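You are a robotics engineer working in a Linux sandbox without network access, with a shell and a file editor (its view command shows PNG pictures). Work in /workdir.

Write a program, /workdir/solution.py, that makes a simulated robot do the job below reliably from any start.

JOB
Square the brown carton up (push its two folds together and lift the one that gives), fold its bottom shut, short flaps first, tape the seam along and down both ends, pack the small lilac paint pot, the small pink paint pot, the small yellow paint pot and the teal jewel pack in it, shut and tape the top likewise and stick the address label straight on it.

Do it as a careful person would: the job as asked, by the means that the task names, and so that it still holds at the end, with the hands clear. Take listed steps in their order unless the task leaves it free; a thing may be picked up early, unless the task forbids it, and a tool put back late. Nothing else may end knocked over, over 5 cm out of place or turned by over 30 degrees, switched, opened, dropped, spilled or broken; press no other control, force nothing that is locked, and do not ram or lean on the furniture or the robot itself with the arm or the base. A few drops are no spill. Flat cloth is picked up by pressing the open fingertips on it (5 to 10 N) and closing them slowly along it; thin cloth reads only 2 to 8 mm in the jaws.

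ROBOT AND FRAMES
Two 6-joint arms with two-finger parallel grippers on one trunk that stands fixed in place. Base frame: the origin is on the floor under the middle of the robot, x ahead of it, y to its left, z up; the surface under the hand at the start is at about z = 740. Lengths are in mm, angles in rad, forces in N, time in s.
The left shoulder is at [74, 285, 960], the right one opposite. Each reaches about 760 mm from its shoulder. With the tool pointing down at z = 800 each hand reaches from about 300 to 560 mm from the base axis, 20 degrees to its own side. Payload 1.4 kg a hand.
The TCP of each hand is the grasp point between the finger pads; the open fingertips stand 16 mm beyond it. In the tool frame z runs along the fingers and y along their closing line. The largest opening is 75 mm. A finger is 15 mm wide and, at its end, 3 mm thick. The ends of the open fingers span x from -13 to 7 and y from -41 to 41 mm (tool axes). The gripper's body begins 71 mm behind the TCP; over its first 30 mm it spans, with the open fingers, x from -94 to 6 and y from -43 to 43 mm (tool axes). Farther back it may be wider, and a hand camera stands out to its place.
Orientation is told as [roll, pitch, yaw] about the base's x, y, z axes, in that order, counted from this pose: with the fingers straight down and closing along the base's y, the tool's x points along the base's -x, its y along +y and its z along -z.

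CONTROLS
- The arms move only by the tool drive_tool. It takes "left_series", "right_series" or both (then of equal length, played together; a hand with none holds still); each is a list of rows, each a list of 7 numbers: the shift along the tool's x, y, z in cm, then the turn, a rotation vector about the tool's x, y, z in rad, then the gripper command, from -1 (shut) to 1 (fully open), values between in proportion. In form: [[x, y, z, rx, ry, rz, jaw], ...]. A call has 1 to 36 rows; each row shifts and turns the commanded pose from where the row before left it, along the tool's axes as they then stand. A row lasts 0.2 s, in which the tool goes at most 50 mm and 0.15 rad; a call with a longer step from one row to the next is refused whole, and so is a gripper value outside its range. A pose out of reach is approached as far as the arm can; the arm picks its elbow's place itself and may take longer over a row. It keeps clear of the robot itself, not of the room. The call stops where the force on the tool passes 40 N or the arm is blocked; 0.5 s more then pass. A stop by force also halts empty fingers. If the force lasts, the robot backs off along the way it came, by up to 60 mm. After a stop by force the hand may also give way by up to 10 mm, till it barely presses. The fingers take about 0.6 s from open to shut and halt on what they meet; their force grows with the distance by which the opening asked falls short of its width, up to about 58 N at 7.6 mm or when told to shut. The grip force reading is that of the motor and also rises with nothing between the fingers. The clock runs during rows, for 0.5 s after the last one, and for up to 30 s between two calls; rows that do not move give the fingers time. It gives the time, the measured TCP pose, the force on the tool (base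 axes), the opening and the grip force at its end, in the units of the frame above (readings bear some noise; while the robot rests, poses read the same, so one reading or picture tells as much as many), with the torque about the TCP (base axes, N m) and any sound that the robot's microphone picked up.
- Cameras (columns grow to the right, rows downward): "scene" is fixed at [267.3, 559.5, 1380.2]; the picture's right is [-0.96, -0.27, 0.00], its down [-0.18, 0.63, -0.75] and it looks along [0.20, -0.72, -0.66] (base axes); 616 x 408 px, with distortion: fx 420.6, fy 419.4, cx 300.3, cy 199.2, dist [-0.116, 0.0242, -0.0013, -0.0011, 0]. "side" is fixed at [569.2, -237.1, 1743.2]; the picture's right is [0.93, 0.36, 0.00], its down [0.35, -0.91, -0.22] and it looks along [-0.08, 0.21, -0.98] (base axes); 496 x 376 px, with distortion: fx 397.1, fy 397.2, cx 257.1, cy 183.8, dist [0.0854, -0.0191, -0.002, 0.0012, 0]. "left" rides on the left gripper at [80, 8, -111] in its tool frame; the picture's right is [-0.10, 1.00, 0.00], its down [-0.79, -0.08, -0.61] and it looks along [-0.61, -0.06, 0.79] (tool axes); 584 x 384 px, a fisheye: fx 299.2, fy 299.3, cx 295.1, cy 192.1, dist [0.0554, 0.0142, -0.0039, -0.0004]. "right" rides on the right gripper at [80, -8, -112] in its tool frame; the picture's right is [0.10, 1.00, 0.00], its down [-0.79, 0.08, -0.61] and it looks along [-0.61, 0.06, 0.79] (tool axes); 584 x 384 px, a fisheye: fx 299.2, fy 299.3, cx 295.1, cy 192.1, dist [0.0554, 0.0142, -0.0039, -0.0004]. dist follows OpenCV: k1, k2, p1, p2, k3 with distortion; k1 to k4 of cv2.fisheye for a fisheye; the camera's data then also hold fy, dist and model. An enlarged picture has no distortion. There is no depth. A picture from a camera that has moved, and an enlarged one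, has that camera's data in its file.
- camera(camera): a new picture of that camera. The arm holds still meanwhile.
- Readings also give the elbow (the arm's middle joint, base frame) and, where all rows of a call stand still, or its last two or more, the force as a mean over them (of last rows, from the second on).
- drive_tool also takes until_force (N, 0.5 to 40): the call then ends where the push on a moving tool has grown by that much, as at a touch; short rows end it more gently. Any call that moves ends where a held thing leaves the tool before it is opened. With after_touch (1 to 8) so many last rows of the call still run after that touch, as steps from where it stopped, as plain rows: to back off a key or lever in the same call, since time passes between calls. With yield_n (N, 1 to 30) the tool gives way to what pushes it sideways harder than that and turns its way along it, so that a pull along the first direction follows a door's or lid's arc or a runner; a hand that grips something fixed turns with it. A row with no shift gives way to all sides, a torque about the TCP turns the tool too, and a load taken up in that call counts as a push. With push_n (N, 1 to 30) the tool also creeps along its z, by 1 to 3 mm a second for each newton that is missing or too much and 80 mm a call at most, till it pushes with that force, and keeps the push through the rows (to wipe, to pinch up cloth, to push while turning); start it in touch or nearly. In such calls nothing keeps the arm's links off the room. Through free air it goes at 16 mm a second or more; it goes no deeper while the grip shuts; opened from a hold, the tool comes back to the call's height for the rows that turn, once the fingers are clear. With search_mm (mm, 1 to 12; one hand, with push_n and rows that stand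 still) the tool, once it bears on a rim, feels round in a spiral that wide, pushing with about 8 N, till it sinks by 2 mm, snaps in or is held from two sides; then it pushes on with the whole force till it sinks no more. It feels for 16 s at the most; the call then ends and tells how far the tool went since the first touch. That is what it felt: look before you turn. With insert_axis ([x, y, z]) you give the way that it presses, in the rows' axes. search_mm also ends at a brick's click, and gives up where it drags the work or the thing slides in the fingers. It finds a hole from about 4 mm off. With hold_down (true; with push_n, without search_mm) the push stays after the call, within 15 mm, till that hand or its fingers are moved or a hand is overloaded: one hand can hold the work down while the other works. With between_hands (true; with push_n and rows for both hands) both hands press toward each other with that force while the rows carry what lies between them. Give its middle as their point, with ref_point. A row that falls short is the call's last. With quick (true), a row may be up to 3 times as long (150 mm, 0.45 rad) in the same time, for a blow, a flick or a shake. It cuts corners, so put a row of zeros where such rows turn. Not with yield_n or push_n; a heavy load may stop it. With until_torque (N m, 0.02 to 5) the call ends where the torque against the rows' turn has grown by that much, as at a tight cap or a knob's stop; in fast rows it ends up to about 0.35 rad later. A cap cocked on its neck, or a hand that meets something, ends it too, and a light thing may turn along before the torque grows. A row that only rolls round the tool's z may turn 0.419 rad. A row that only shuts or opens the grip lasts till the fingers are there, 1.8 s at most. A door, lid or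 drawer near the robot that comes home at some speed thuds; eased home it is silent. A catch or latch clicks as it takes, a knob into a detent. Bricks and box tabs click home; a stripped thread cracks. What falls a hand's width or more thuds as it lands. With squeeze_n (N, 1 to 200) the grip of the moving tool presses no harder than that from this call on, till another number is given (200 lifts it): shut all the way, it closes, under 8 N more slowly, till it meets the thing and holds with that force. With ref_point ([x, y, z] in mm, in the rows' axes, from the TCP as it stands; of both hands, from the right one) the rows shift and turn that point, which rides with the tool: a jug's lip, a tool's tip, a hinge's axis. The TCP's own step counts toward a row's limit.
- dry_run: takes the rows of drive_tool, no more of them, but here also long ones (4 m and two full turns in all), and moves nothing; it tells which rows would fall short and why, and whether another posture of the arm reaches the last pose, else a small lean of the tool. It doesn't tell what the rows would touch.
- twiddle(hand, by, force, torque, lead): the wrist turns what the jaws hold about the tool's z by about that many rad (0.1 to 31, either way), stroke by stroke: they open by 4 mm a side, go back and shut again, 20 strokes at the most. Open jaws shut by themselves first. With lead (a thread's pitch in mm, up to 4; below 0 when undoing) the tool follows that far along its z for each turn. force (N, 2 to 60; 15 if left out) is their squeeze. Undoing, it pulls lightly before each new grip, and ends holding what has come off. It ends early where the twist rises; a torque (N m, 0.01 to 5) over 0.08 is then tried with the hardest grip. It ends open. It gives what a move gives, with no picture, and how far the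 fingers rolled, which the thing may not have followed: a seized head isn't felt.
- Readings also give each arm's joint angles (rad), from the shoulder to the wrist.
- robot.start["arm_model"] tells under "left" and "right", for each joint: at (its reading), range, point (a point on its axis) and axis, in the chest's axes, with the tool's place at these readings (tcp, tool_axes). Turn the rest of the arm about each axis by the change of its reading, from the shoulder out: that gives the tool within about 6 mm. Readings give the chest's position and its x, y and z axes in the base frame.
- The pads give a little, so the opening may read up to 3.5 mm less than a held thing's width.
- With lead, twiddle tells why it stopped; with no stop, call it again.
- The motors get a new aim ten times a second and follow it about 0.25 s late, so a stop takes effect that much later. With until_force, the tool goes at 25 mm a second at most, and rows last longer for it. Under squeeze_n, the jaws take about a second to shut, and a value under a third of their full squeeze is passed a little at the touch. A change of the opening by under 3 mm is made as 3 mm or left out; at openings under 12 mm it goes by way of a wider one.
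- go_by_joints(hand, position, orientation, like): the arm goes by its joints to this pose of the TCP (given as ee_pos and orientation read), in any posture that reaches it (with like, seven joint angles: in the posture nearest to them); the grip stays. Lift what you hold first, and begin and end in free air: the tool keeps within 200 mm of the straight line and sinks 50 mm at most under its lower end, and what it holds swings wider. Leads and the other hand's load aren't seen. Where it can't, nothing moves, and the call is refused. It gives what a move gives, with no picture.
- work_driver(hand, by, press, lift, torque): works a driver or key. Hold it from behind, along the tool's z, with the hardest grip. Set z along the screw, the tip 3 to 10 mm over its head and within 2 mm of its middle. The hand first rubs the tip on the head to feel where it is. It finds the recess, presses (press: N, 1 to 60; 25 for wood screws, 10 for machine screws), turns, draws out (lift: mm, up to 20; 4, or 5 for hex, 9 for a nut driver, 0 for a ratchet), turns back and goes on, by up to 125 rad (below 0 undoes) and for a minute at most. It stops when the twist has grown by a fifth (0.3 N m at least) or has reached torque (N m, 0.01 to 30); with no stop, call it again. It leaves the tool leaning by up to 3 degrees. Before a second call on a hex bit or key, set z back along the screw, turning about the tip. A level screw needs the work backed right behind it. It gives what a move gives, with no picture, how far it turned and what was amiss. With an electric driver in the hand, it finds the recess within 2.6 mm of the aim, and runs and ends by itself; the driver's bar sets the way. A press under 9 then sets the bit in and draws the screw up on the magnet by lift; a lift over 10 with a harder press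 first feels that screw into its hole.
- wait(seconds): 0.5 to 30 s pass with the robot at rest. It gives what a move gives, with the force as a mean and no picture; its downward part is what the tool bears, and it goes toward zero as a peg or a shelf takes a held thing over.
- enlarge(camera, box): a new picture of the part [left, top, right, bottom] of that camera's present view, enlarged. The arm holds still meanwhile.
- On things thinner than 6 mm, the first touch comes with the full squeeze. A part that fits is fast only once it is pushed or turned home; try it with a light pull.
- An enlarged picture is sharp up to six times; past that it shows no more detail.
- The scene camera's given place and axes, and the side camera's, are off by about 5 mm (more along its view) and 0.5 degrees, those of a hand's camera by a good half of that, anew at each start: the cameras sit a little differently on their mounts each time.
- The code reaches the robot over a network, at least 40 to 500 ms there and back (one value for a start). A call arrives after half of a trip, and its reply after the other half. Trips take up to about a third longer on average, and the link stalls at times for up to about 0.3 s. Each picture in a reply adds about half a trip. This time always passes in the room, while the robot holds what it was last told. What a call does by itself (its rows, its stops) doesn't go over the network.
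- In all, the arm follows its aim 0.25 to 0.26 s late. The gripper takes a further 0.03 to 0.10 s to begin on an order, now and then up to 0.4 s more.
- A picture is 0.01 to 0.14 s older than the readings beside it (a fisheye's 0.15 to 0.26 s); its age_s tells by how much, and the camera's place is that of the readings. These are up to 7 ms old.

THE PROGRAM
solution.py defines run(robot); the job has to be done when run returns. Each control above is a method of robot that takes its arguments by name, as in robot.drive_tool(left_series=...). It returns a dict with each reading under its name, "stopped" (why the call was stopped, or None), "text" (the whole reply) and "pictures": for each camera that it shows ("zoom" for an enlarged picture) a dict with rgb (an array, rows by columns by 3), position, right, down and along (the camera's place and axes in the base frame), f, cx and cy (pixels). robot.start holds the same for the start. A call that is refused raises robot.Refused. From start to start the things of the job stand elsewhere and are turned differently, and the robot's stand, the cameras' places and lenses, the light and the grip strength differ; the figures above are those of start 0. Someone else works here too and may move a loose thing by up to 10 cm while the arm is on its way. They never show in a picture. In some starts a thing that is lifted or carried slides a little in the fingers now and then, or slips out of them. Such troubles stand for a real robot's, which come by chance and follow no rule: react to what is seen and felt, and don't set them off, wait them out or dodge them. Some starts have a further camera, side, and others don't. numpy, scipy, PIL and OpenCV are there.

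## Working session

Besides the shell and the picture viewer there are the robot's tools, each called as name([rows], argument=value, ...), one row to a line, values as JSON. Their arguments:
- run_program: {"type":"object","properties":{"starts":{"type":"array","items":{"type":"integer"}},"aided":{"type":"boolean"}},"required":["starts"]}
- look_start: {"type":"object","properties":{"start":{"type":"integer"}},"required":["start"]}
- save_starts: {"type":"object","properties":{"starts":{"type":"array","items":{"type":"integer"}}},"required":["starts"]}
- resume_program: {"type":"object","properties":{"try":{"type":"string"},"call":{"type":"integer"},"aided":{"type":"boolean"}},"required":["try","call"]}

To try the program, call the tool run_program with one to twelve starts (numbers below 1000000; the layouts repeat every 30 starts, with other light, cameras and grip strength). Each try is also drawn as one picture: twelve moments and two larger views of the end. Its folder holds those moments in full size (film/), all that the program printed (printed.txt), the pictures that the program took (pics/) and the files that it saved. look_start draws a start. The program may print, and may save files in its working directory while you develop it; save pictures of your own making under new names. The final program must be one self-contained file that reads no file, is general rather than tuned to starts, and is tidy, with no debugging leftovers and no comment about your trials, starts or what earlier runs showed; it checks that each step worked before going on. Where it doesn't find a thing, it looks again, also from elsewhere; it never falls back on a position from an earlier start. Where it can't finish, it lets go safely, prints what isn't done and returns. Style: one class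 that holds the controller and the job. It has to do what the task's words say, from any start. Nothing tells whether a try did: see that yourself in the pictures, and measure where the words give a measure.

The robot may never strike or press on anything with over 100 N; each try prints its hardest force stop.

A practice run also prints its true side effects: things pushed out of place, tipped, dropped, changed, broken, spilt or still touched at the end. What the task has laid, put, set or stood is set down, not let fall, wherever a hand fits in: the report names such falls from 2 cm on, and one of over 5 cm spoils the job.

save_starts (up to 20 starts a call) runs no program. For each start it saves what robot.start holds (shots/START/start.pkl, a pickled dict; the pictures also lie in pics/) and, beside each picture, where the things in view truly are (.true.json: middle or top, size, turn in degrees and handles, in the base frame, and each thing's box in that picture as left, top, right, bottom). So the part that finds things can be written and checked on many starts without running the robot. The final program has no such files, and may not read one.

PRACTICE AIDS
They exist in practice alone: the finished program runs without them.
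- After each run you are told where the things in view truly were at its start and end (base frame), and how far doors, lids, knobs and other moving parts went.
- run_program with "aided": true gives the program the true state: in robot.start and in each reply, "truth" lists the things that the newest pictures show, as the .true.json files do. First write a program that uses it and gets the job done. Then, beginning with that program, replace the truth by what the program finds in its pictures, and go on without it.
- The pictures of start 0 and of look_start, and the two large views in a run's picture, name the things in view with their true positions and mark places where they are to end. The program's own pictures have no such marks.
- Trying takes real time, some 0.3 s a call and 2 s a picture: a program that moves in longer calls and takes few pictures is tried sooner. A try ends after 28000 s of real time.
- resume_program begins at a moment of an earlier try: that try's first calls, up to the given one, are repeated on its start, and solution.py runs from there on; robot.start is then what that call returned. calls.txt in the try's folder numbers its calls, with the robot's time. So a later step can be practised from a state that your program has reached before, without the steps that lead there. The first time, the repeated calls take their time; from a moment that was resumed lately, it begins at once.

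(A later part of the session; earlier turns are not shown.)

run_program(starts=[24,7,5,4], aided=true)

```text
start 24: the program ran to its end; ended at 196 s after 77 calls; force stops 0; side effects: none; picture: runs/064_start24/film.png
truly, at the start (base frame, mm): brown carton middle [411.0, 33.0, 742.0], turned -72.0 degrees; small lilac paint pot middle [312.0, -321.0, 759.0], turned 157.0 degrees; brown carton inside top [368.0, 19.0, 818.0], turned -72.0 degrees; small pink paint pot middle [469.0, -315.0, 759.0], turned -79.0 degrees; small yellow paint pot middle [297.0, -185.0, 759.0], turned -104.0 degrees; teal jewel pack middle [377.0, -411.0, 753.0], turned 26.0 degrees; address label middle [601.0, -312.0, 815.0], turned -96.0 degrees; brown carton left bottom flap middle [319.0, 39.0, 748.0], turned to 0.0 degrees (shut 90.0, open 0.0); brown carton front bottom flap middle [326.0, 5.0, 742.0], turned to 0.0 degrees (shut 90.0, open 0.0); brown carton left wall middle [400.0, 66.0, 748.0], turned to 2.0 degrees (shut 90.0, open 0.0); brown carton back bottom flap middle [374.0, -138.0, 751.0], turned to 0.0 degrees (shut 90.0, open 0.0); brown carton right bottom flap middle [388.0, -170.0, 744.0], turned to -0.0 degrees (shut 90.0, open 0.0); brown carton back wall middle [458.0, -110.0, 751.0], turned to 178.0 degrees (shut 90.0, open 0.0); brown carton left top flap middle [480.0, 93.0, 748.0], turned to 0.0 degrees (shut 90.0, open 0.0); brown carton front top flap middle [495.0, 61.0, 742.0], turned to 0.0 degrees (shut 90.0, open 0.0); label feeder middle [627.0, -314.0, 777.0], turned -96.0 degrees
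truly, at the end (base frame, mm): brown carton middle [401.0, 60.0, 742.0], turned -71.0 degrees; small lilac paint pot middle [312.0, -321.0, 759.0], turned 157.0 degrees; brown carton inside top [359.0, 46.0, 818.0], turned -71.0 degrees; small pink paint pot middle [469.0, -315.0, 759.0], turned -79.0 degrees; small yellow paint pot middle [297.0, -185.0, 759.0], turned -104.0 degrees; teal jewel pack middle [377.0, -411.0, 753.0], turned 26.0 degrees; address label middle [601.0, -312.0, 815.0], turned -96.0 degrees; brown carton left wall middle [389.0, 95.0, 761.0], turned to 11.5 degrees (shut 90.0, open 0.0); brown carton left bottom flap middle [309.0, 67.0, 761.0], turned to -0.0 degrees (shut 90.0, open 0.0); brown carton left top flap middle [470.0, 122.0, 761.0], turned to 0.1 degrees (shut 90.0, open 0.0); brown carton front bottom flap middle [317.0, 31.0, 742.0], turned to 0.7 degrees (shut 90.0, open 0.0); brown carton back bottom flap middle [365.0, -108.0, 776.0], turned to -0.0 degrees (shut 90.0, open 0.0); brown carton front top flap middle [485.0, 89.0, 742.0], turned to 0.2 degrees (shut 90.0, open 0.0); red tape gun middle [491.0, 322.0, 769.0], turned 5.0 degrees; brown carton back wall middle [449.0, -79.0, 776.0], turned to 168.5 degrees (shut 90.0, open 0.0); brown carton right bottom flap middle [380.0, -141.0, 757.0], turned to -0.0 degrees (shut 90.0, open 0.0)
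truly, parts that move: brown carton left bottom flap turns from 90 (shut) to 0 (open) degrees: 0 at the start, 0 to 0 on the way, -0 at the end; brown carton front bottom flap turns from 90 (shut) to 0 (open) degrees: 0 at the start, 0 to 0.7 on the way, 0.7 at the end; brown carton left wall turns from 90 (shut) to 0 (open) degrees: 2 at the start, 2 to 11.5 on the way, 11.5 at the end; brown carton back bottom flap turns from 90 (shut) to 0 (open) degrees: 0 at the start, 0 to 0 on the way, -0 at the end; brown carton right bottom flap turns from 90 (shut) to 0 (open) degrees: -0 at the start, -0 to -0 on the way, -0 at the end; brown carton back wall turns from 90 (shut) to 0 (open) degrees: 178 at the start, 168.5 to 178 on the way, 168.5 at the end; brown carton left top flap turns from 90 (shut) to 0 (open) degrees: 0 at the start, 0 to 0.1 on the way, 0.1 at the end; brown carton front top flap turns from 90 (shut) to 0 (open) degrees: 0 at the start, 0 to 0.2 on the way, 0.2 at the end
saved mapped 30
FAILED erect Trouble('the blank is not to be seen')

start 7: the program ran to its end; ended at 306 s after 159 calls; force stops 0; side effects: none; picture: runs/064_start7/film.png
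truly, at the start (base frame, mm): brown carton middle [493.0, 55.0, 742.0], turned -90.0 degrees; small lilac paint pot middle [399.0, -348.0, 759.0], turned 105.0 degrees; brown carton inside top [448.0, 55.0, 818.0], turned -90.0 degrees; small pink paint pot middle [651.0, -298.0, 759.0], turned -106.0 degrees; small yellow paint pot middle [521.0, -483.0, 759.0], turned -19.0 degrees; teal jewel pack middle [347.0, -464.0, 753.0], turned 157.0 degrees; address label middle [510.0, -283.0, 815.0], turned -84.0 degrees; brown carton front bottom flap middle [404.0, 55.0, 742.0], turned to 0.0 degrees (shut 90.0, open 0.0); brown carton back bottom flap middle [404.0, -95.0, 751.0], turned to 0.0 degrees (shut 90.0, open 0.0); brown carton left bottom flap middle [408.0, 90.0, 748.0], turned to 0.0 degrees (shut 90.0, open 0.0); brown carton left wall middle [493.0, 90.0, 748.0], turned to 2.0 degrees (shut 90.0, open 0.0); brown carton back wall middle [493.0, -95.0, 751.0], turned to 178.0 degrees (shut 90.0, open 0.0); label feeder middle [536.0, -280.0, 777.0], turned -84.0 degrees; brown carton left top flap middle [578.0, 90.0, 748.0], turned to 0.0 degrees (shut 90.0, open 0.0); brown carton front top flap middle [582.0, 55.0, 742.0], turned to 0.0 degrees (shut 90.0, open 0.0); brown carton back top flap middle [582.0, -95.0, 751.0], turned to 0.0 degrees (shut 90.0, open 0.0)
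truly, at the end (base frame, mm): brown carton middle [378.0, 67.0, 742.0], turned -94.0 degrees; small lilac paint pot middle [399.0, -348.0, 759.0], turned 105.0 degrees; brown carton inside top [334.0, 70.0, 819.0], turned -94.0 degrees; small pink paint pot middle [651.0, -298.0, 759.0], turned -106.0 degrees; small yellow paint pot middle [521.0, -483.0, 759.0], turned -19.0 degrees; teal jewel pack middle [347.0, -464.0, 753.0], turned 157.0 degrees; address label middle [510.0, -283.0, 815.0], turned -84.0 degrees; brown carton back bottom flap middle [280.0, -77.0, 751.0], turned to 0.3 degrees (shut 90.0, open 0.0); brown carton front bottom flap middle [290.0, 72.0, 742.0], turned to -0.0 degrees (shut 90.0, open 0.0); brown carton left bottom flap middle [296.0, 107.0, 748.0], turned to 0.1 degrees (shut 90.0, open 0.0); brown carton left wall middle [381.0, 102.0, 748.0], turned to 2.0 degrees (shut 90.0, open 0.0); brown carton back wall middle [369.0, -83.0, 751.0], turned to 178.0 degrees (shut 90.0, open 0.0); brown carton left top flap middle [465.0, 97.0, 748.0], turned to 0.1 degrees (shut 90.0, open 0.0); brown carton front top flap middle [467.0, 61.0, 742.0], turned to -0.0 degrees (shut 90.0, open 0.0); red tape gun middle [549.0, 269.0, 769.0], turned 7.0 degrees; brown carton back top flap middle [458.0, -88.0, 751.0], turned to 0.3 degrees (shut 90.0, open 0.0)
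truly, parts that move: brown carton front bottom flap turns from 90 (shut) to 0 (open) degrees: 0 at the start, 0 to 0 on the way, -0 at the end; brown carton back bottom flap turns from 90 (shut) to 0 (open) degrees: 0 at the start, 0 to 0.3 on the way, 0.3 at the end; brown carton left bottom flap turns from 90 (shut) to 0 (open) degrees: 0 at the start, 0 to 0.1 on the way, 0.1 at the end; brown carton left wall turns from 90 (shut) to 0 (open) degrees: 2 at the start, 2 to 2 on the way, 2 at the end; brown carton back wall turns from 90 (shut) to 0 (open) degrees: 178 at the start, 178 to 178 on the way, 178 at the end; brown carton left top flap turns from 90 (shut) to 0 (open) degrees: 0 at the start, 0 to 0.1 on the way, 0.1 at the end; brown carton front top flap turns from 90 (shut) to 0 (open) degrees: 0 at the start, 0 to 0 on the way, -0 at the end; brown carton back top flap turns from 90 (shut) to 0 (open) degrees: 0 at the start, 0 to 0.3 on the way, 0.3 at the end
saved mapped 30
FAILED erect Trouble('the blank is not to be seen')

start 5: the program ran to its end; ended at 452 s after 218 calls; force stops 0; side effects: none; picture: runs/064_start5/film.png
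truly, at the start (base frame, mm): brown carton middle [497.0, 46.0, 742.0], turned -98.0 degrees; small lilac paint pot middle [520.0, -411.0, 759.0], turned -120.0 degrees; brown carton inside top [453.0, 53.0, 818.0], turned -98.0 degrees; small pink paint pot middle [468.0, -244.0, 759.0], turned -13.0 degrees; small yellow paint pot middle [339.0, -269.0, 759.0], turned -89.0 degrees; teal jewel pack middle [257.0, -114.0, 753.0], turned 6.0 degrees; address label middle [554.0, -297.0, 815.0], turned -83.0 degrees; brown carton front bottom flap middle [409.0, 59.0, 742.0], turned to 0.0 degrees (shut 90.0, open 0.0); brown carton left bottom flap middle [418.0, 93.0, 748.0], turned to 0.0 degrees (shut 90.0, open 0.0); brown carton back bottom flap middle [387.0, -89.0, 751.0], turned to 0.0 degrees (shut 90.0, open 0.0); brown carton left wall middle [502.0, 81.0, 748.0], turned to 2.0 degrees (shut 90.0, open 0.0); brown carton back wall middle [475.0, -102.0, 751.0], turned to 178.0 degrees (shut 90.0, open 0.0); label feeder middle [580.0, -294.0, 777.0], turned -83.0 degrees; brown carton back top flap middle [563.0, -115.0, 751.0], turned to 0.0 degrees (shut 90.0, open 0.0); brown carton left top flap middle [586.0, 69.0, 748.0], turned to 0.0 degrees (shut 90.0, open 0.0); brown carton front top flap middle [585.0, 34.0, 742.0], turned to 0.0 degrees (shut 90.0, open 0.0)
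truly, at the end (base frame, mm): brown carton middle [436.0, 46.0, 752.0], turned -100.0 degrees; small lilac paint pot middle [520.0, -411.0, 759.0], turned -120.0 degrees; brown carton inside top [400.0, 53.0, 833.0], turned -100.0 degrees; small pink paint pot middle [414.0, -442.0, 759.0], turned -42.0 degrees; small yellow paint pot middle [353.0, -362.0, 759.0], turned -107.0 degrees; teal jewel pack middle [257.0, -115.0, 753.0], turned 5.0 degrees; address label middle [554.0, -298.0, 815.0], turned -82.0 degrees; brown carton left bottom flap middle [360.0, 95.0, 766.0], turned to 0.1 degrees (shut 90.0, open 0.0); brown carton back bottom flap middle [325.0, -87.0, 771.0], turned to -1.3 degrees (shut 90.0, open 0.0); brown carton front bottom flap middle [349.0, 61.0, 760.0], turned to -0.1 degrees (shut 90.0, open 0.0); brown carton left wall middle [443.0, 81.0, 758.0], turned to 2.0 degrees (shut 90.0, open 0.0); red tape gun middle [480.0, 324.0, 769.0], turned 6.0 degrees; brown carton back wall middle [412.0, -102.0, 762.0], turned to 178.0 degrees (shut 90.0, open 0.0); brown carton left top flap middle [526.0, 66.0, 751.0], turned to -0.8 degrees (shut 90.0, open 0.0); brown carton front top flap middle [524.0, 31.0, 745.0], turned to 1.3 degrees (shut 90.0, open 0.0); brown carton back top flap middle [499.0, -117.0, 754.0], turned to 0.3 degrees (shut 90.0, open 0.0)
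truly, parts that move: brown carton front bottom flap turns from 90 (shut) to 0 (open) degrees: 0 at the start, -0.1 to 0 on the way, -0.1 at the end; brown carton left bottom flap turns from 90 (shut) to 0 (open) degrees: 0 at the start, 0 to 0.1 on the way, 0.1 at the end; brown carton back bottom flap turns from 90 (shut) to 0 (open) degrees: 0 at the start, -1.3 to 0 on the way, -1.3 at the end; brown carton left wall turns from 90 (shut) to 0 (open) degrees: 2 at the start, 2 to 2 on the way, 2 at the end; brown carton back wall turns from 90 (shut) to 0 (open) degrees: 178 at the start, 178 to 178 on the way, 178 at the end; brown carton back top flap turns from 90 (shut) to 0 (open) degrees: 0 at the start, 0 to 0.3 on the way, 0.3 at the end; brown carton left top flap turns from 90 (shut) to 0 (open) degrees: 0 at the start, -0.8 to 0 on the way, -0.8 at the end; brown carton front top flap turns from 90 (shut) to 0 (open) degrees: 0 at the start, 0 to 1.3 on the way, 1.3 at the end
saved mapped 30
FAILED erect Trouble('the blank is not to be seen')

start 4: the program ran to its end; ended at 196 s after 143 calls; force stops 0; side effects: none; picture: runs/064_start4/film.png
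truly, at the start (base frame, mm): brown carton middle [438.0, 133.0, 742.0], turned -25.0 degrees; small lilac paint pot middle [756.0, -102.0, 759.0], turned -118.0 degrees; brown carton inside top [419.0, 93.0, 818.0], turned -25.0 degrees; small pink paint pot middle [520.0, -124.0, 759.0], turned -40.0 degrees; small yellow paint pot middle [607.0, -240.0, 759.0], turned 138.0 degrees; teal jewel pack middle [704.0, -155.0, 753.0], turned 127.0 degrees; address label middle [768.0, 24.0, 815.0], turned -61.0 degrees; brown carton left bottom flap middle [370.0, 71.0, 748.0], turned to 0.0 degrees (shut 90.0, open 0.0); brown carton front bottom flap middle [400.0, 53.0, 742.0], turned to 0.0 degrees (shut 90.0, open 0.0); brown carton left wall middle [406.0, 148.0, 748.0], turned to 2.0 degrees (shut 90.0, open 0.0); brown carton left top flap middle [442.0, 225.0, 748.0], turned to 0.0 degrees (shut 90.0, open 0.0); brown carton front top flap middle [476.0, 213.0, 742.0], turned to 0.0 degrees (shut 90.0, open 0.0); brown carton back bottom flap middle [535.0, -11.0, 751.0], turned to 0.0 degrees (shut 90.0, open 0.0); brown carton back wall middle [573.0, 69.0, 751.0], turned to 178.0 degrees (shut 90.0, open 0.0); brown carton right bottom flap middle [569.0, -23.0, 744.0], turned to -0.0 degrees (shut 90.0, open 0.0); brown carton back top flap middle [611.0, 150.0, 751.0], turned to 0.0 degrees (shut 90.0, open 0.0)
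truly, at the end (base frame, mm): brown carton middle [402.0, 116.0, 742.0], turned -33.0 degrees; small lilac paint pot middle [756.0, -102.0, 759.0], turned -118.0 degrees; brown carton inside top [378.0, 79.0, 818.0], turned -33.0 degrees; small pink paint pot middle [514.0, -131.0, 759.0], turned -41.0 degrees; small yellow paint pot middle [607.0, -240.0, 759.0], turned 138.0 degrees; teal jewel pack middle [704.0, -155.0, 753.0], turned 127.0 degrees; address label middle [768.0, 24.0, 815.0], turned -61.0 degrees; brown carton left top flap middle [418.0, 207.0, 748.0], turned to 0.0 degrees (shut 90.0, open 0.0); brown carton left wall middle [372.0, 135.0, 748.0], turned to 2.0 degrees (shut 90.0, open 0.0); brown carton front top flap middle [450.0, 191.0, 742.0], turned to 0.0 degrees (shut 90.0, open 0.0); red tape gun middle [272.0, 377.0, 769.0], turned 57.0 degrees; brown carton left bottom flap middle [326.0, 64.0, 748.0], turned to 0.0 degrees (shut 90.0, open 0.0); brown carton front bottom flap middle [354.0, 42.0, 742.0], turned to 0.0 degrees (shut 90.0, open 0.0); brown carton back bottom flap middle [480.0, -39.0, 751.0], turned to 0.1 degrees (shut 90.0, open 0.0); brown carton right bottom flap middle [512.0, -55.0, 744.0], turned to -0.0 degrees (shut 90.0, open 0.0); brown carton back wall middle [528.0, 35.0, 751.0], turned to 178.0 degrees (shut 90.0, open 0.0)
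truly, parts that move: brown carton left bottom flap turns from 90 (shut) to 0 (open) degrees: 0 at the start, 0 to 0 on the way, 0 at the end; brown carton front bottom flap turns from 90 (shut) to 0 (open) degrees: 0 at the start, 0 to 0 on the way, 0 at the end; brown carton left wall turns from 90 (shut) to 0 (open) degrees: 2 at the start, 2 to 2 on the way, 2 at the end; brown carton left top flap turns from 90 (shut) to 0 (open) degrees: 0 at the start, 0 to 0 on the way, 0 at the end; brown carton front top flap turns from 90 (shut) to 0 (open) degrees: 0 at the start, 0 to 0 on the way, 0 at the end; brown carton back bottom flap turns from 90 (shut) to 0 (open) degrees: 0 at the start, 0 to 0.1 on the way, 0.1 at the end; brown carton back wall turns from 90 (shut) to 0 (open) degrees: 178 at the start, 178 to 178 on the way, 178 at the end; brown carton right bottom flap turns from 90 (shut) to 0 (open) degrees: -0 at the start, -0 to -0 on the way, -0 at the end
saved mapped 30
FAILED erect Trouble('the left hand cannot get at the blank')
```

```bash
cd /workdir; cut -c1-150 runs/064_start24/log.txt | head -50; cut -c1-150 runs/064_start7/log.txt | grep -v '^#[0-9]* T:' | head -60
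```

```text
#30   saw tape gun (634 292 7°)  m0.90 err [-3.8  5.9] 0.6°
#30   saw label (602 -310 -6°)  m0.45 err [1.1 1.8] -0.0°
#30   saw lilac pot (311 -321 -2°)  m0.95 err [-1.1  0.3] 
#30   saw pink pot (469 -313 6°)  m0.91 err [-0.2  1.8] 
#30   saw yellow pot (295 -184 -11°)  m0.92 err [-1.7  1.4] 
#30   saw jewel pack (377 -410 26°)  m0.81 err [-0.1  0.7] -0.1°
#30   saw blank (408 34 109°) [2.] m0.92 err [-3.   1.2] 1.0°
#30 T:  ([368.0, 19.0, 818.0], -72.0) 0
#30   saw card (694 29 -17°)  m0.43
== saved mapped at call 30 t 45.1
#30 t45 > choose_station blank (400 31 95°)
    station (408 34 109°) 14
#30 t45 > slide_blank (408 34 109°)
#30 t45 > square_up
#36   saw blank (408 36 109°) [2.] m0.94 err [-2.7  2.9] 0.6°
#36 T:  bw=178 lw=2 ([368.0, 19.0, 818.0], -72.0) 0
#37   leg 1 l err [-7.  1. -2.] F [ 1. -0.  2.] w0 r err [-7.  1. -1.] F [-0. -0.  1.] w60 
#38 T:  bw=178 lw=2 ([368.0, 19.0, 818.0], -72.0) 0
#41   leg 2 l err [3. 3. 3.] F [-11.  24.  14.] w0 r err [-0. -0.  1.] F [  7. -19.   1.] w62 
#42 T:  bw=178 lw=2 ([372.0, 23.0, 818.0], -73.0) 0
#44   leg 3 l err [-19.  17.   3.] F [-11.  15.  16.] w0 r err [ 97. -63.  60.] F [  8. -17.  11.] w61 
#45 T:  bw=178 lw=2 ([360.0, 94.0, 865.0], -58.0) 32
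#46   leg 4 l err [ 1. -3. -0.] F [-0.  1. -2.] w0 r err [-35. -26. -55.] F [-1.  0.  1.] w60 
#47 T:  bw=168 lw=11 ([359.0, 46.0, 818.0], -71.0) 0
#48   leg 5 r err [-31. -21. -38.] F [-0. -1.  2.] w60 
#49 T:  bw=168 lw=11 ([359.0, 46.0, 818.0], -71.0) 0
#52   leg 6 r err [ 0.  1. -3.] F [-1.  1. -3.] w60 
#53 T:  bw=168 lw=11 ([359.0, 46.0, 818.0], -71.0) 0
#53   saw blank (408 36 109°) [85.] m0.94 err [  7.3 -24.1] -0.4°
#53 T:  bw=168 lw=11 ([359.0, 46.0, 818.0], -71.0) 0
#53 t168 >> inspect blank
Traceback (most recent call last):
  File "solution.py", line 1602, in attempt
    try: getattr(s, name)(*a); s.depth = 0; s.save(name)
         ~~~~~~~~~~~~~~~~^^^^
  File "solution.py", line 1477, in erect
    self.square_up(squaring)
    ~~~~~~~~~~~~~~^^^^^^^^^^
  File "solution.py", line 1579, in g
    try: r = f(s, *a, **k)
             ~^^^^^^^^^^^^
  File "solution.py", line 1443, in square_up
    if self.inspect('blank').shape[0] > 76:
       ~~~~~~~~~~~~^^^^^^^^^
  File "solution.py", line 1579, in g
    try: r = f(s, *a, **k)
             ~^^^^^^^^^^^^
  File "solution.py", line 1125, in inspect
    return self.locate(name, hands)
           ~~~~~~~~~~~^^^^^^^^^^^^^
#30   saw tape gun (683 243 9°)  m0.90 err [-9.   4.6] 0.4°
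#30   saw label (504 -280 6°)  m0.46 err [-6.3  3.5] 0.2°
#30   saw lilac pot (392 -343 -3°)  m0.92 err [-7.4  4.8] 
#30   saw pink pot (645 -294 2°)  m0.86 err [-5.9  4. ] 
#30   saw yellow pot (517 -479 1°)  m0.86 err [-3.9  3.7] 
#30   saw jewel pack (342 -463 157°)  m0.60 err [-5.4  1.4] 0.1°
#30   saw blank (484 59 91°) [2.] m0.89 err [-8.7  3.9] 0.9°
#30   saw card (733 44 1°)  m0.38
== saved mapped at call 30 t 50.2
#30 t50 > choose_station blank (400 31 95°)
    station (375 56 95°) 14
#30 t50 > slide_blank (375 56 95°)
#35   saw blank (485 60 91°) [1.] m0.90 err [-7.7  5.2] 0.6°
#36   leg 1 l err [-7.  1. -0.] F [-1. -1.  1.] w75 
#39   leg 2 l err [-2. -0.  2.] F [-3.  1. 17.] w75 
#41   leg 3 l err [34. -1.  4.] F [ 6. -2. 11.] w75 
#43   leg 4 l err [ 3.  2. -7.] F [-1.  0. -2.] w75 
#44   saw blank (375 56 95°) [2.] m0.89 err [-39.   1.] 1.2°
#44 t94 >> inspect blank
#50   saw blank (404 59 94°) [2.] m0.88 err [-9.5  4.2] 0.4°
#56   saw blank (406 60 94°) [1.] m0.93 err [-8.   5.4] 0.0°
#57   leg 1 l err [-8.  3. -0.] F [-1. -0.  2.] w75 
#60   leg 2 l err [ 2. -4.  3.] F [ 1. -3. 20.] w75 
#62   leg 3 l err [28. -2.  4.] F [ 6. -2. 11.] w75 
#64   leg 4 l err [ 3.  3. -5.] F [ 0.  1. -3.] w75 
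#65   saw blank (375 56 95°) [2.] m0.89 err [-27.   0.] 0.2°
#65 t118 >> inspect blank
#71   saw blank (394 61 96°) [2.] m0.91 err [-7.9  4.8] 0.9°
#77   saw blank (395 62 96°) [2.] m0.93 err [-7.4  5.7] 0.7°
#78   leg 1 l err [-4.  5. -1.] F [ 0. -1.  1.] w75 
#81   leg 2 l err [-2. -1.  3.] F [-0.  1. 20.] w75 
#83   leg 3 l err [16.  3.  4.] F [ 5.  1. 13.] w75 
#85   leg 4 l err [ 2.  3. -5.] F [ 0.  0. -3.] w75 
#86   saw blank (375 56 95°) [2.] m0.89 err [-26.   0.] 0.2°
#86 t140 >> inspect blank
#92   saw blank (393 60 96°) [2.] m0.91 err [-7.8  3.7] 0.8°
#98   saw blank (394 61 96°) [1.] m0.91 err [-7.4  5.2] 0.7°
#99   leg 1 l err [-4.  5.  1.] F [ 1. -1.  2.] w75 
#102   leg 2 l err [-2. -1.  3.] F [-1.  2. 18.] w75 
#104   leg 3 l err [17.  2.  4.] F [ 3. -0. 12.] w75 
#106   leg 4 l err [ 1.  2. -3.] F [ 0.  1. -2.] w75 
#107   saw blank (375 56 95°) [2.] m0.89 err [-24.   1.] 0.2°
#107 t164 >> inspect blank
#113   saw blank (391 59 96°) [2.] m0.91 err [-7.7  3.9] 0.9°
#113 t170 > square_up
#118   saw blank (391 57 96°) [2.] m0.94 err [-7.8  2.5] 0.7°
#119   leg 1 l err [-10.   4.  -5.] F [ 1. -0.  2.] w0 r err [-10.  -1.  -5.] F [ 0. -0.  2.] w60 
#123   leg 2 l err [3. 8. 2.] F [-8. 21.  8.] w0 r err [-1. 10.  4.] F [ -1. -18.   2.] w62 
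#126   leg 3 l err [ 8. 27.  1.] F [-4. 12. 12.] w0 r err [ -28. -136.  -57.] F [ -4. -29.   7.] w61 
#128   leg 4 l err [ 5. -1.  4.] F [ 1.  1. -3.] w0 r err [-53. -38. -65.] F [-2. -2.  2.] w60 
#130   leg 5 r err [-34. -24. -44.] F [-3. -4.  2.] w60 
#134   leg 6 r err [-0.  3. -1.] F [-0.  0. -4.] w60 
#135   saw blank (391 57 96°) [85.] m0.94 err [13.2 -9.5] 9.7°
#135 t273 >> inspect blank
Traceback (most recent call last):
  File "solution.py", line 1602, in attempt
    try: getattr(s, name)(*a); s.depth = 0; s.save(name)
         ~~~~~~~~~~~~~~~~^^^^
  File "solution.py", line 1477, in erect
    self.square_up(squaring)
```

View /workdir/runs/064_start24/film.png

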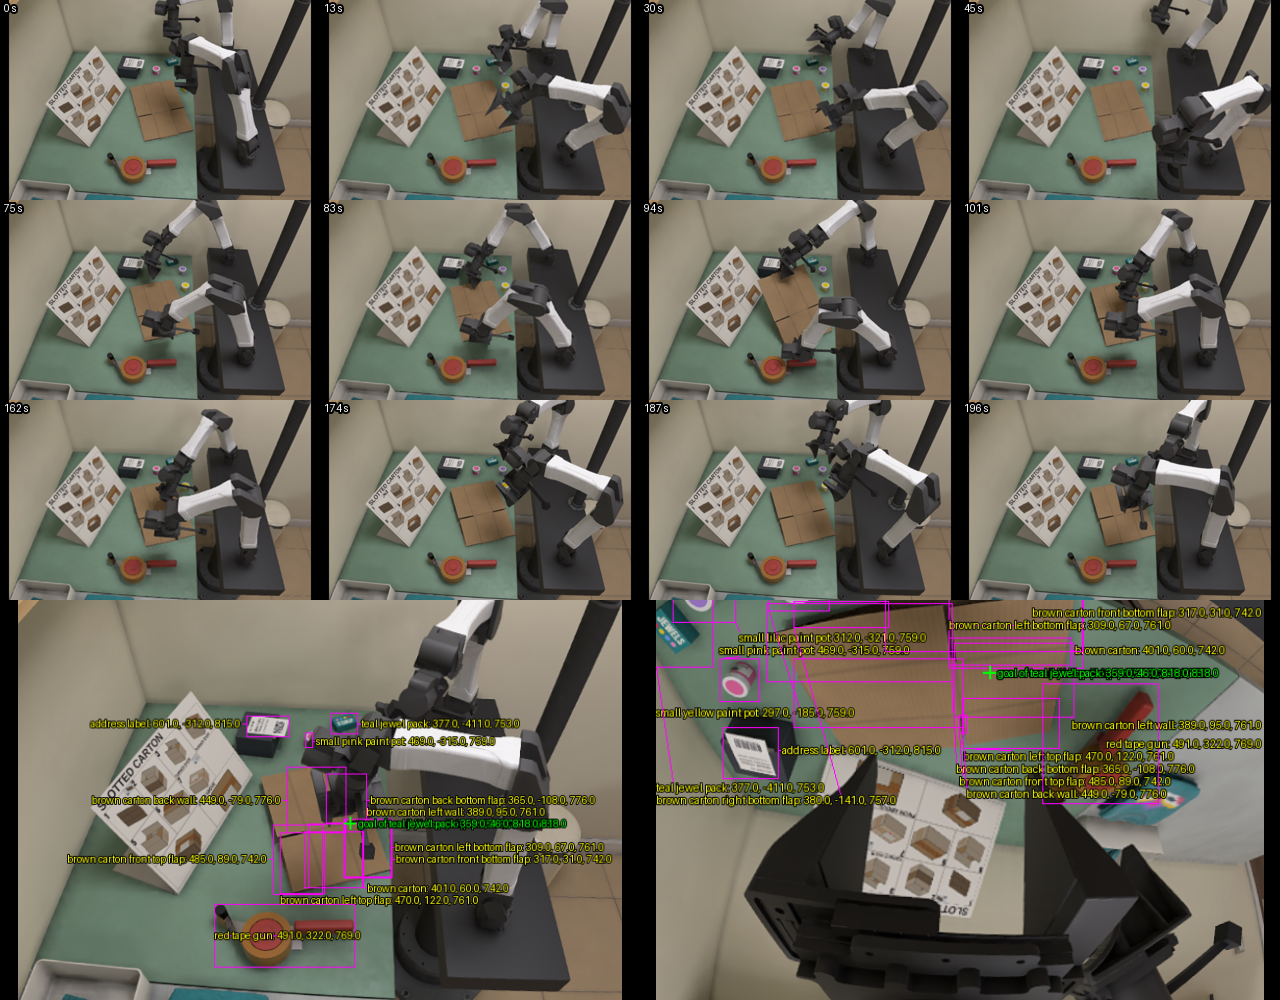

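```bash
cd /workdir; for r in 014_start24 015_start24 023_start24; do echo "=== $r"; sed -n '/^def run/,$p' runs/$r/solution.py | head -22 | cut -c1-260; head -32 runs/$r/log.txt | cut -c1-200; done
```

```text
=== 014_start24
def run(robot):
    s=Ctl(robot); T=s.truth(); c=T['brown carton']; Y=Rz(D(c['yaw']+90)); o=A(c['centre']); o[2]=740
    s.sync(); s.verbose=False
    P=lambda x,y,z: o+Y@A(x,y,z)
    RL=Y@Rx(D(-38))@R0; RR=Y@Rx(D(8))@R0
    s.move(left=(P(-20,135,120),RL,0),right=(P(0,-280,120),RR,0),joint=True)
    s.move(left=(P(0,135,40),RL),right=(P(0,-275,40),RR)); s.settle(*H)
    s.move(left=(P(0,135,8),RL),right=(P(0,-275,11),RR),step=5); s.report(H)
    pass
    s.move(left=(P(0,118,8),RL),right=(P(0,-261,12),RR),step=5); s.report(H)
    s.move(left=(None,None,None,Y@A(0,-6,-2)),right=(None,None,0,Y@A(0,6,-1))); s.report(H)
    s.zoom('left',P(0,110,4),40); s.zoom('right',P(0,-260,4),40); s.save()
    s.move(right=(P(0,-261,30),None),step=5); s.report(['right']);s.angles()
    for f in range(8,33,3):
        s.move(left=(None,None,None,Y@A(0,-f,-2-f*.07)),right=(None,None,0,Y@A(0,f,f*.07))); s.report(['right']); s.angles()
        t=s.truth()
        if np.linalg.norm(s.meas("right")[0]-s.goal["right"][0])>25 or max(t.get('brown carton left wall',{}).get('now',0),180-t.get('brown carton back wall',{}).get('now',180))>10: break
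    s.cam('scene'); s.save()
#7 l at [364.8 160.5 756.9] err [-4.5 -0.9  8.9] rot [-1.4  0.8 -0.1] F [-2.   3.7  9.8] w 0.0 37.2
#7 r at [ 496.7 -226.7  755.5] err [0.7 1.8 4.5] rot [ 0.  -0.4 -0. ] F [-0.4 -1.   3.7] w 0.0 37.0
#8 l at [370.2 154.7 757.4] err [-4.3  9.5  9.4] rot [-0.9  2.2  1.2] F [-6.9 11.3 14.7] w 0.0 37.2
#8 r at [ 497.1 -223.6  755.7] err [ 5.4 -8.4  3.7] rot [-0.3 -0.8  0.1] F [ 7.6 -2.4  1.8] w 0.0 37.3
#9 l at [374.4 149.9 757.6] err [-0.1  4.7  9.6] rot [-1.1  1.3  1. ] F [-8.1 13.  13.2] w 0.0 36.8
#9 r at [ 492.2 -208.5  755.8] err [0.5 6.7 3.8] rot [ 0.9 -0.3  0.2] F [ 5.8 -5.6  3. ] w 0.0 36.7
== saved  at call 13
#14 r at [ 491.4 -208.8  762.6] err [-0.3  6.4 -7.4] rot [0.7 0.4 0.1] F [ 2.  -5.4 -2.5] w 0.0 37.3
   T:  bb=0 lb=0 rb=0 bt=0 ft=0 lt=0 bw=178 lw=2 rw=2 | ton [408, 36, 743] yaw -71 tilt 1
#15 r at [ 490.9 -208.3  765.8] err [-0.8  6.9 -4.2] rot [0.8 0.4 0.1] F [ 3.6 -7.6 -2.5] w 0.0 37.1
   T:  bb=0 lb=0 rb=0 bt=0 ft=0 lt=0 bw=178 lw=2 rw=2 | ton [408, 36, 744] yaw -71 tilt 1
#16 r at [ 492.2 -212.6  767.2] err [ 0.5  2.6 -2.8] rot [ 0.   0.1 -0.3] F [  4.1 -11.9  -2.5] w 0.0 36.7
   T:  bb=0 lb=0 rb=0 bt=0 ft=0 lt=0 bw=178 lw=2 rw=2 | ton [410, 30, 745] yaw -72 tilt 2
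#17 r at [ 494.1 -211.5  770.3] err [2.4 3.7 0.3] rot [ 0.2 -0.2 -0.3] F [  6.1 -13.6  -2.3] w 0.0 37.2
   T:  bb=0 lb=0 rb=0 bt=0 ft=0 lt=0 bw=178 lw=2 rw=2 | ton [412, 30, 746] yaw -72 tilt 2
#18 r at [ 494.2 -210.7  771.1] err [2.5 4.5 1.1] rot [ 0.3 -0.2 -0.2] F [  5.  -15.9  -1.2] w 0.0 36.5
   T:  bb=0 lb=0 rb=0 bt=0 ft=0 lt=0 bw=178 lw=2 rw=2 | ton [412, 30, 746] yaw -72 tilt 2
#19 r at [ 494.  -209.5  771.3] err [2.3 5.7 1.3] rot [ 0.4 -0.3 -0.2] F [  8.9 -18.4  -1.5] w 0.0 36.1
   T:  bb=0 lb=0 rb=0 bt=0 ft=0 lt=0 bw=178 lw=2 rw=2 | ton [413, 30, 746] yaw -72 tilt 2
#20 r at [ 494.4 -208.3  773.8] err [2.7 6.9 3.8] rot [ 0.5 -0.4 -0.1] F [  8.6 -22.2  -1.3] w 0.0 36.5
   T:  bb=0 lb=0 rb=0 bt=0 ft=0 lt=0 bw=178 lw=2 rw=2 | ton [413, 30, 747] yaw -72 tilt 3
#21 r at [ 494.2 -207.3  774.5] err [2.5 7.9 4.5] rot [ 0.8 -0.4 -0.1] F [  9.8 -24.1  -1.6] w 0.0 36.4
   T:  bb=0 lb=0 rb=0 bt=0 ft=0 lt=0 bw=178 lw=2 rw=2 | ton [413, 30, 747] yaw -72 tilt 3
#22 r at [ 493.9 -206.2  776.5] err [2.2 9.  6.5] rot [ 0.9 -0.4 -0. ] F [  9.2 -27.   -0.8] w 0.0 36.0
   T:  bb=0 lb=0 rb=0 bt=0 ft=0 lt=0 bw=178 lw=2 rw=2 | ton [413, 30, 748] yaw -72 tilt 3
#23 r at [ 492.8 -212.9  778.2] err [0. 0. 0.] rot [0. 0. 0.] F [ 0.8 -4.3 -0.2] w 0.0 37.1 stopped in row 2 (right hand): the arm was blocked; the commanded pose is now the measured one
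   T:  bb=0 lb=0 rb=0 bt=0 ft=0 lt=0 bw=170 lw=9 rw=9 | ton [413, 29, 742] yaw -72 tilt 0
== saved  at call 24
=== 015_start24
def run(robot):
    s=Ctl(robot); s.load('014_start24',13); Y=Rz(D(18)); o=A(409,34,740); s.verbose=False
    P=lambda x,y,z: o+Y@A(x,y,z)
    RR=Y@Rx(D(-6))@R0
    s.move(left=(P(0,116,12),None,0,Y@A(0,0,0)),right=(P(0,-270,14),RR,0,A(0,0,0)))
    s.move(left=(None,None,None,Y@A(0,-5,-1)),right=(P(0,-261,14),None,0,Y@A(0,5,-1))); s.report(H)
    s.move(right=(P(0,-261,30),None),step=5); s.report(['right']);s.angles()
    def ang():
        t=s.truth(); return max(t.get('brown carton left wall',{}).get('now',0),180-t.get('brown carton back wall',{}).get('now',180))
    for f in range(10,31,2):
        s.move(left=(None,None,None,Y@A(0,-f,-2-f*.07)),right=(None,None,0,Y@A(0,f,f*.07))); s.report(['right']); s.angles()
        if ang()>4: break
    s.zoom('right',P(0,-260,20),40); s.cam('scene'); s.save()
    for a,f in [(15,10),(25,5),(35,3),(45,2)]:
        a=D(a); s.move(left=(None,None,None,Y@A(0,-f,-2)),right=(P(0,-110-150*np.cos(a),14+150*np.sin(a)),Y@Rx(a*.6)@R0,0,Y@A(0,f,f*a*.4)),step=8); s.report(['right']); s.angles()
    s.cam('scene'); s.save()
#15 l at [374.3 149.7 758.7] err [1.1 5.4 6.7] rot [-0.3  0.6  0.9] F [0.  8.8 4.1] w 0.0 36.7
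#15 r at [ 492.7 -208.2  756.5] err [3.  6.  2.5] rot [ 1.2 -0.9  0.2] F [ 8.1 -3.   2.9] w 0.0 36.5
#16 r at [ 488.6 -209.6  764. ] err [-1.1  4.6 -6. ] rot [ 0.7  0.4 -0.3] F [ 2.1 -3.7 -2.2] w 0.0 37.4
   T:  bb=0 lb=0 rb=0 bt=0 ft=0 lt=0 bw=178 lw=2 rw=2 | ton [406, 35, 744] yaw -72 tilt 1
#17 r at [ 488.  -207.7  765.1] err [-1.7  6.5 -4.9] rot [ 0.9  0.5 -0.3] F [ 4.5 -8.2 -2.4] w 0.0 36.6
   T:  bb=0 lb=0 rb=0 bt=0 ft=0 lt=0 bw=178 lw=2 rw=2 | ton [406, 35, 744] yaw -72 tilt 1
#18 r at [ 488.5 -209.2  766. ] err [-1.2  5.  -4. ] rot [ 0.1  0.3 -0.3] F [  3.9 -11.5  -1.6] w 0.0 36.3
   T:  bb=0 lb=0 rb=0 bt=0 ft=0 lt=0 bw=178 lw=2 rw=2 | ton [405, 32, 744] yaw -71 tilt 1
#19 r at [ 489.1 -208.3  768.1] err [-0.6  5.9 -1.9] rot [ 0.3 -0.  -0.2] F [  3.6 -12.7  -1.7] w 0.0 36.6
   T:  bb=0 lb=0 rb=0 bt=0 ft=0 lt=0 bw=178 lw=2 rw=2 | ton [405, 32, 745] yaw -71 tilt 2
#20 r at [ 490.2 -207.5  770.9] err [0.5 6.7 0.9] rot [ 0.5 -0.4 -0.2] F [  9. -13.  -1.] w 0.0 36.2
   T:  bb=0 lb=0 rb=0 bt=0 ft=0 lt=0 bw=178 lw=2 rw=2 | ton [405, 31, 746] yaw -71 tilt 2
#21 r at [ 488.9 -207.3  772.2] err [-0.8  6.9  2.2] rot [ 0.4 -0.  -0.2] F [  6.2 -16.8  -0.2] w 0.0 36.8
   T:  bb=0 lb=0 rb=0 bt=0 ft=0 lt=0 bw=172 lw=7 rw=7 | ton [405, 31, 742] yaw -71 tilt 0
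== saved  at call 24
#25 r at [ 487.5 -211.4  790. ] err [-0.3 -3.  -2.8] rot [-1.8 -0.3 -0.6] F [-1.4 -8.4 -1.5] w 0.0 36.9
   T:  bb=0 fb=0 lb=0 rb=0 bt=0 ft=0 lt=0 bw=168 lw=11 rw=11
#26 r at [ 487.9 -210.3  814.8] err [  2.9 -10.4  -2.6] rot [-2.6 -0.5 -0.3] F [ 1.8 -4.9 -1.9] w 0.0 36.9
   T:  bb=0 fb=0 lb=0 rb=0 bt=0 ft=0 lt=0 bw=168 lw=11 rw=11
#27 r at [ 488.3 -206.5  835.7] err [  7.3 -19.   -4.3] rot [-4.1 -1.6 -0.2] F [ 0.5 -5.1 -1.2] w 0.0 37.2
   T:  bb=0 fb=0 lb=0 rb=0 bt=0 ft=0 lt=0 bw=169 lw=10 rw=10
#28 r at [ 488.8 -200.9  853.6] err [ 13.  -29.4  -6.5] rot [-6.6 -3.2 -0.1] F [ 2.1 -7.1  0.2] w 0.0 37.3
   T:  bb=0 fb=0 lb=0 rb=0 bt=0 ft=0 lt=0 bw=169 lw=10 rw=10
== saved  at call 29
=== 023_start24
def run(robot):
    s=Ctl(robot); s.load('015_start24',24); Y=Rz(D(18)); o=A(409,34,740); s.verbose=False
    P=lambda x,y,z: o+Y@A(x,y,z)
    C=lambda a: P(0,-110-150*np.cos(D(a)),150*np.sin(D(a)))
    for a,f in [(15,16),(25,11),(35,7),(50,5),(65,4)]:
        s.move(left=(None,None,None,Y@A(0,-f,-2)),right=(C(a)+Y@A(0,-4,9),Y@Ry(-D(a*.25))@Rx(D(-6-a*.1))@R0,0,Y@A(0,f,0)),step=8); s.report(['right']); s.angles()
    s.move(left=(None,None,None,Y@A(0,0,-2)),right=[(C(45)+Y@A(0,-4,5),None,0,A(0,0,0)),(C(30)+Y@A(0,-20,5),None)],step=10); s.cam('scene'); s.angles(); s.save()
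    a=s.truth()['brown carton left wall']['now']
    RC=Y@Ry(D(-15))@Rx(D(25))@R0
    K=lambda a,dy=0,dz=0: C(a)+Y@A(0,20+dy,-9+dz)-RC@A(0,0,16)
    s.move(right=[(K(a,-20,40),RC,45),(K(a,-20,5),RC),(K(a,0,3),RC)],step=15); s.report(H); s.angles()
    s.move(right=[(K(b,8,-5),RC) for b in (50,60,70,80)],step=10); s.report(H); s.angles(); s.cam('scene'); s.save()
    s.move(left=(P(0,170,60),None,0,A(0,0,0)),right=(K(85,8,-12),RC))
    s.move(left=(P(-60,260,200),R0)); s.angles()
    for b in (110,130,145,155):
        s.move(right=[(K(c,6,-10),RC) for c in range(90,b+1,5)],step=10); s.report(['right']); s.angles()
        if b==145: s.cam('scene')
        s.move(right=[(K(c,-3,2),RC) for c in range(b,b-76,-5)],step=10); s.angles()
    s.move(right=(K(90,-20,50),RC)); s.cam('scene'); s.angles(); s.call('wait',seconds=30); s.angles(); s.save()
#25 r at [ 485.9 -207.   784.2] err [-3.1  5.2 -3.6] rot [ 1.4  0.8 -0.2] F [ 10.6 -12.6   0.8] w 0.0 37.1
   T:  bb=0 fb=0 lb=0 rb=0 bt=0 ft=0 lt=0 bw=167 lw=12 | ton [404, 30, 742] yaw -72 tilt 0
#26 r at [ 485.4 -200.   811.5] err [-0.8  3.7 -0.9] rot [1.  0.3 0.7] F [ 9.7 -9.   1.4] w 0.0 37.1
   T:  bb=0 fb=0 lb=0 rb=0 bt=0 ft=0 lt=0 bw=156 lw=23 | ton [405, 30, 742] yaw -71 tilt 0
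#27 r at [ 484.5 -190.1  833. ] err [ 2.3  1.2 -2. ] rot [-0.1 -0.2  0.6] F [ 6.6 -5.8  2. ] w 0.0 36.7
   T:  bb=0 fb=0 lb=0 rb=0 bt=0 ft=0 lt=0 bw=147 lw=32 | ton [408, 31, 742] yaw -72 tilt 0
#28 r at [ 476.9 -166.5  864.5] err [ 2.9 -0.4  0.6] rot [-0.4 -0.5  0.7] F [ 6.4 -3.8  1.8] w 0.0 36.5
   T:  bb=0 fb=0 lb=0 rb=0 bt=0 ft=0 lt=0 bw=132 lw=48 | ton [415, 33, 742] yaw -73 tilt 0
#29 r at [ 467.1 -134.2  889.6] err [3.3 0.5 4.7] rot [-0.1 -1.   0.9] F [ 6.  -1.5  4.3] w 0.0 36.6
   T:  bb=0 fb=0 lb=0 rb=0 bt=0 ft=0 lt=0 bw=115 lw=64 | ton [416, 32, 743] yaw -73 tilt 0
   T:  bb=0 fb=0 lb=0 rb=0 bt=0 ft=0 lt=0 bw=159 lw=20 | ton [414, 32, 742] yaw -74 tilt 0
== saved  at call 31
#32 l at [372.6 145.6 758. ] err [-0.6  1.3  6. ] rot [-0.   0.4  0.3] F [1.3 3.2 2.9] w 0.0 36.7
#32 r at [ 477.8 -193.5  799.4] err [-0.9 -0.7 -1.1] rot [-0.2  0.   0.6] F [ 4.7 -1.1 -0.4] w 45.2 0.5
   T:  bb=0 fb=0 lb=0 rb=0 bt=0 ft=0 lt=0 bw=161 lw=18 | ton [414, 32, 742] yaw -74 tilt 0
#33 l at [372.6 145.7 757.9] err [-0.6  1.4  5.9] rot [-0.   0.4  0.3] F [1.8 0.9 3.3] w 0.0 36.8
#33 r at [454.  -84.7 900.6] err [13.1 -8.4 12.9] rot [-0.5 -2.8 -1.4] F [ 0.2 -4.4  4. ] w 46.0 3.6
   T:  bb=0 fb=0 lb=0 rb=0 bt=0 ft=0 lt=0 bw=101 lw=78 | ton [417, 32, 743] yaw -72 tilt 0
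== saved  at call 34
   T:  bb=0 fb=0 lb=0 rb=0 bt=0 lt=0 rt=0 bw=158 lw=21 | ton [373, 114, 742] yaw -65 tilt 0
#37 r at [417.1  -5.  876.8] err [-0.5 -0.3  0.8] rot [ 0.1 -0.2  0.6] F [-5.6 -3.5 -0.3] w 45.2 0.0
   T:  bb=0 fb=0 lb=0 rb=0 bt=0 ft=0 rt=0 bw=158 lw=21 | ton [373, 114, 742] yaw -65 tilt 0
   T:  bb=0 lb=0 rb=0 bt=0 lt=0 rt=0 bw=158 lw=21 | ton [373, 114, 742] yaw -65 tilt 0
#39 r at [403.1  38.5 853. ] err [-0.6  0.3  3.1] rot [ 0.  -0.3  0.8] F [-4.1 -4.2  1. ] w 45.2 0.1
   T:  bb=0 fb=0 lb=0 rb=0 bt=0 ft=0 rt=0 bw=158 lw=21 | ton [373, 114, 742] yaw -65 tilt 0
   T:  bb=0 lb=0 rb=0 bt=0 lt=0 rt=0 bw=158 lw=21 | ton [373, 114, 742] yaw -65 tilt 0
#41 r at [397.3  64.4 826. ] err [1.8 1.  5. ] rot [ 0.4 -0.9  0.3] F [-3.8 -3.2  0.9] w 45.2 0.1
   T:  bb=0 fb=0 lb=0 rb=0 bt=0 ft=0 lt=0 bw=160 lw=19 | ton [373, 115, 742] yaw -65 tilt 0
   T:  bb=0 fb=0 lb=0 rb=0 bt=0 lt=0 rt=0 bw=160 lw=19 | ton [373, 115, 742] yaw -65 tilt 0
#44 r at [394.8  78.  806.5] err [3.3 2.2 8.1] rot [ 0.7 -1.2  0.5] F [-2.3 -3.   1.8] w 45.2 0.1
   T:  bb=0 fb=0 lb=0 bt=0 ft=0 lt=0 rt=0 bw=168 lw=11 | ton [372, 119, 742] yaw -65 tilt 0
   T:  bb=0 fb=0 lb=0 rb=0 bt=0 lt=0 rt=0 bw=168 lw=11 | ton [372, 119, 742] yaw -65 tilt 0
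```

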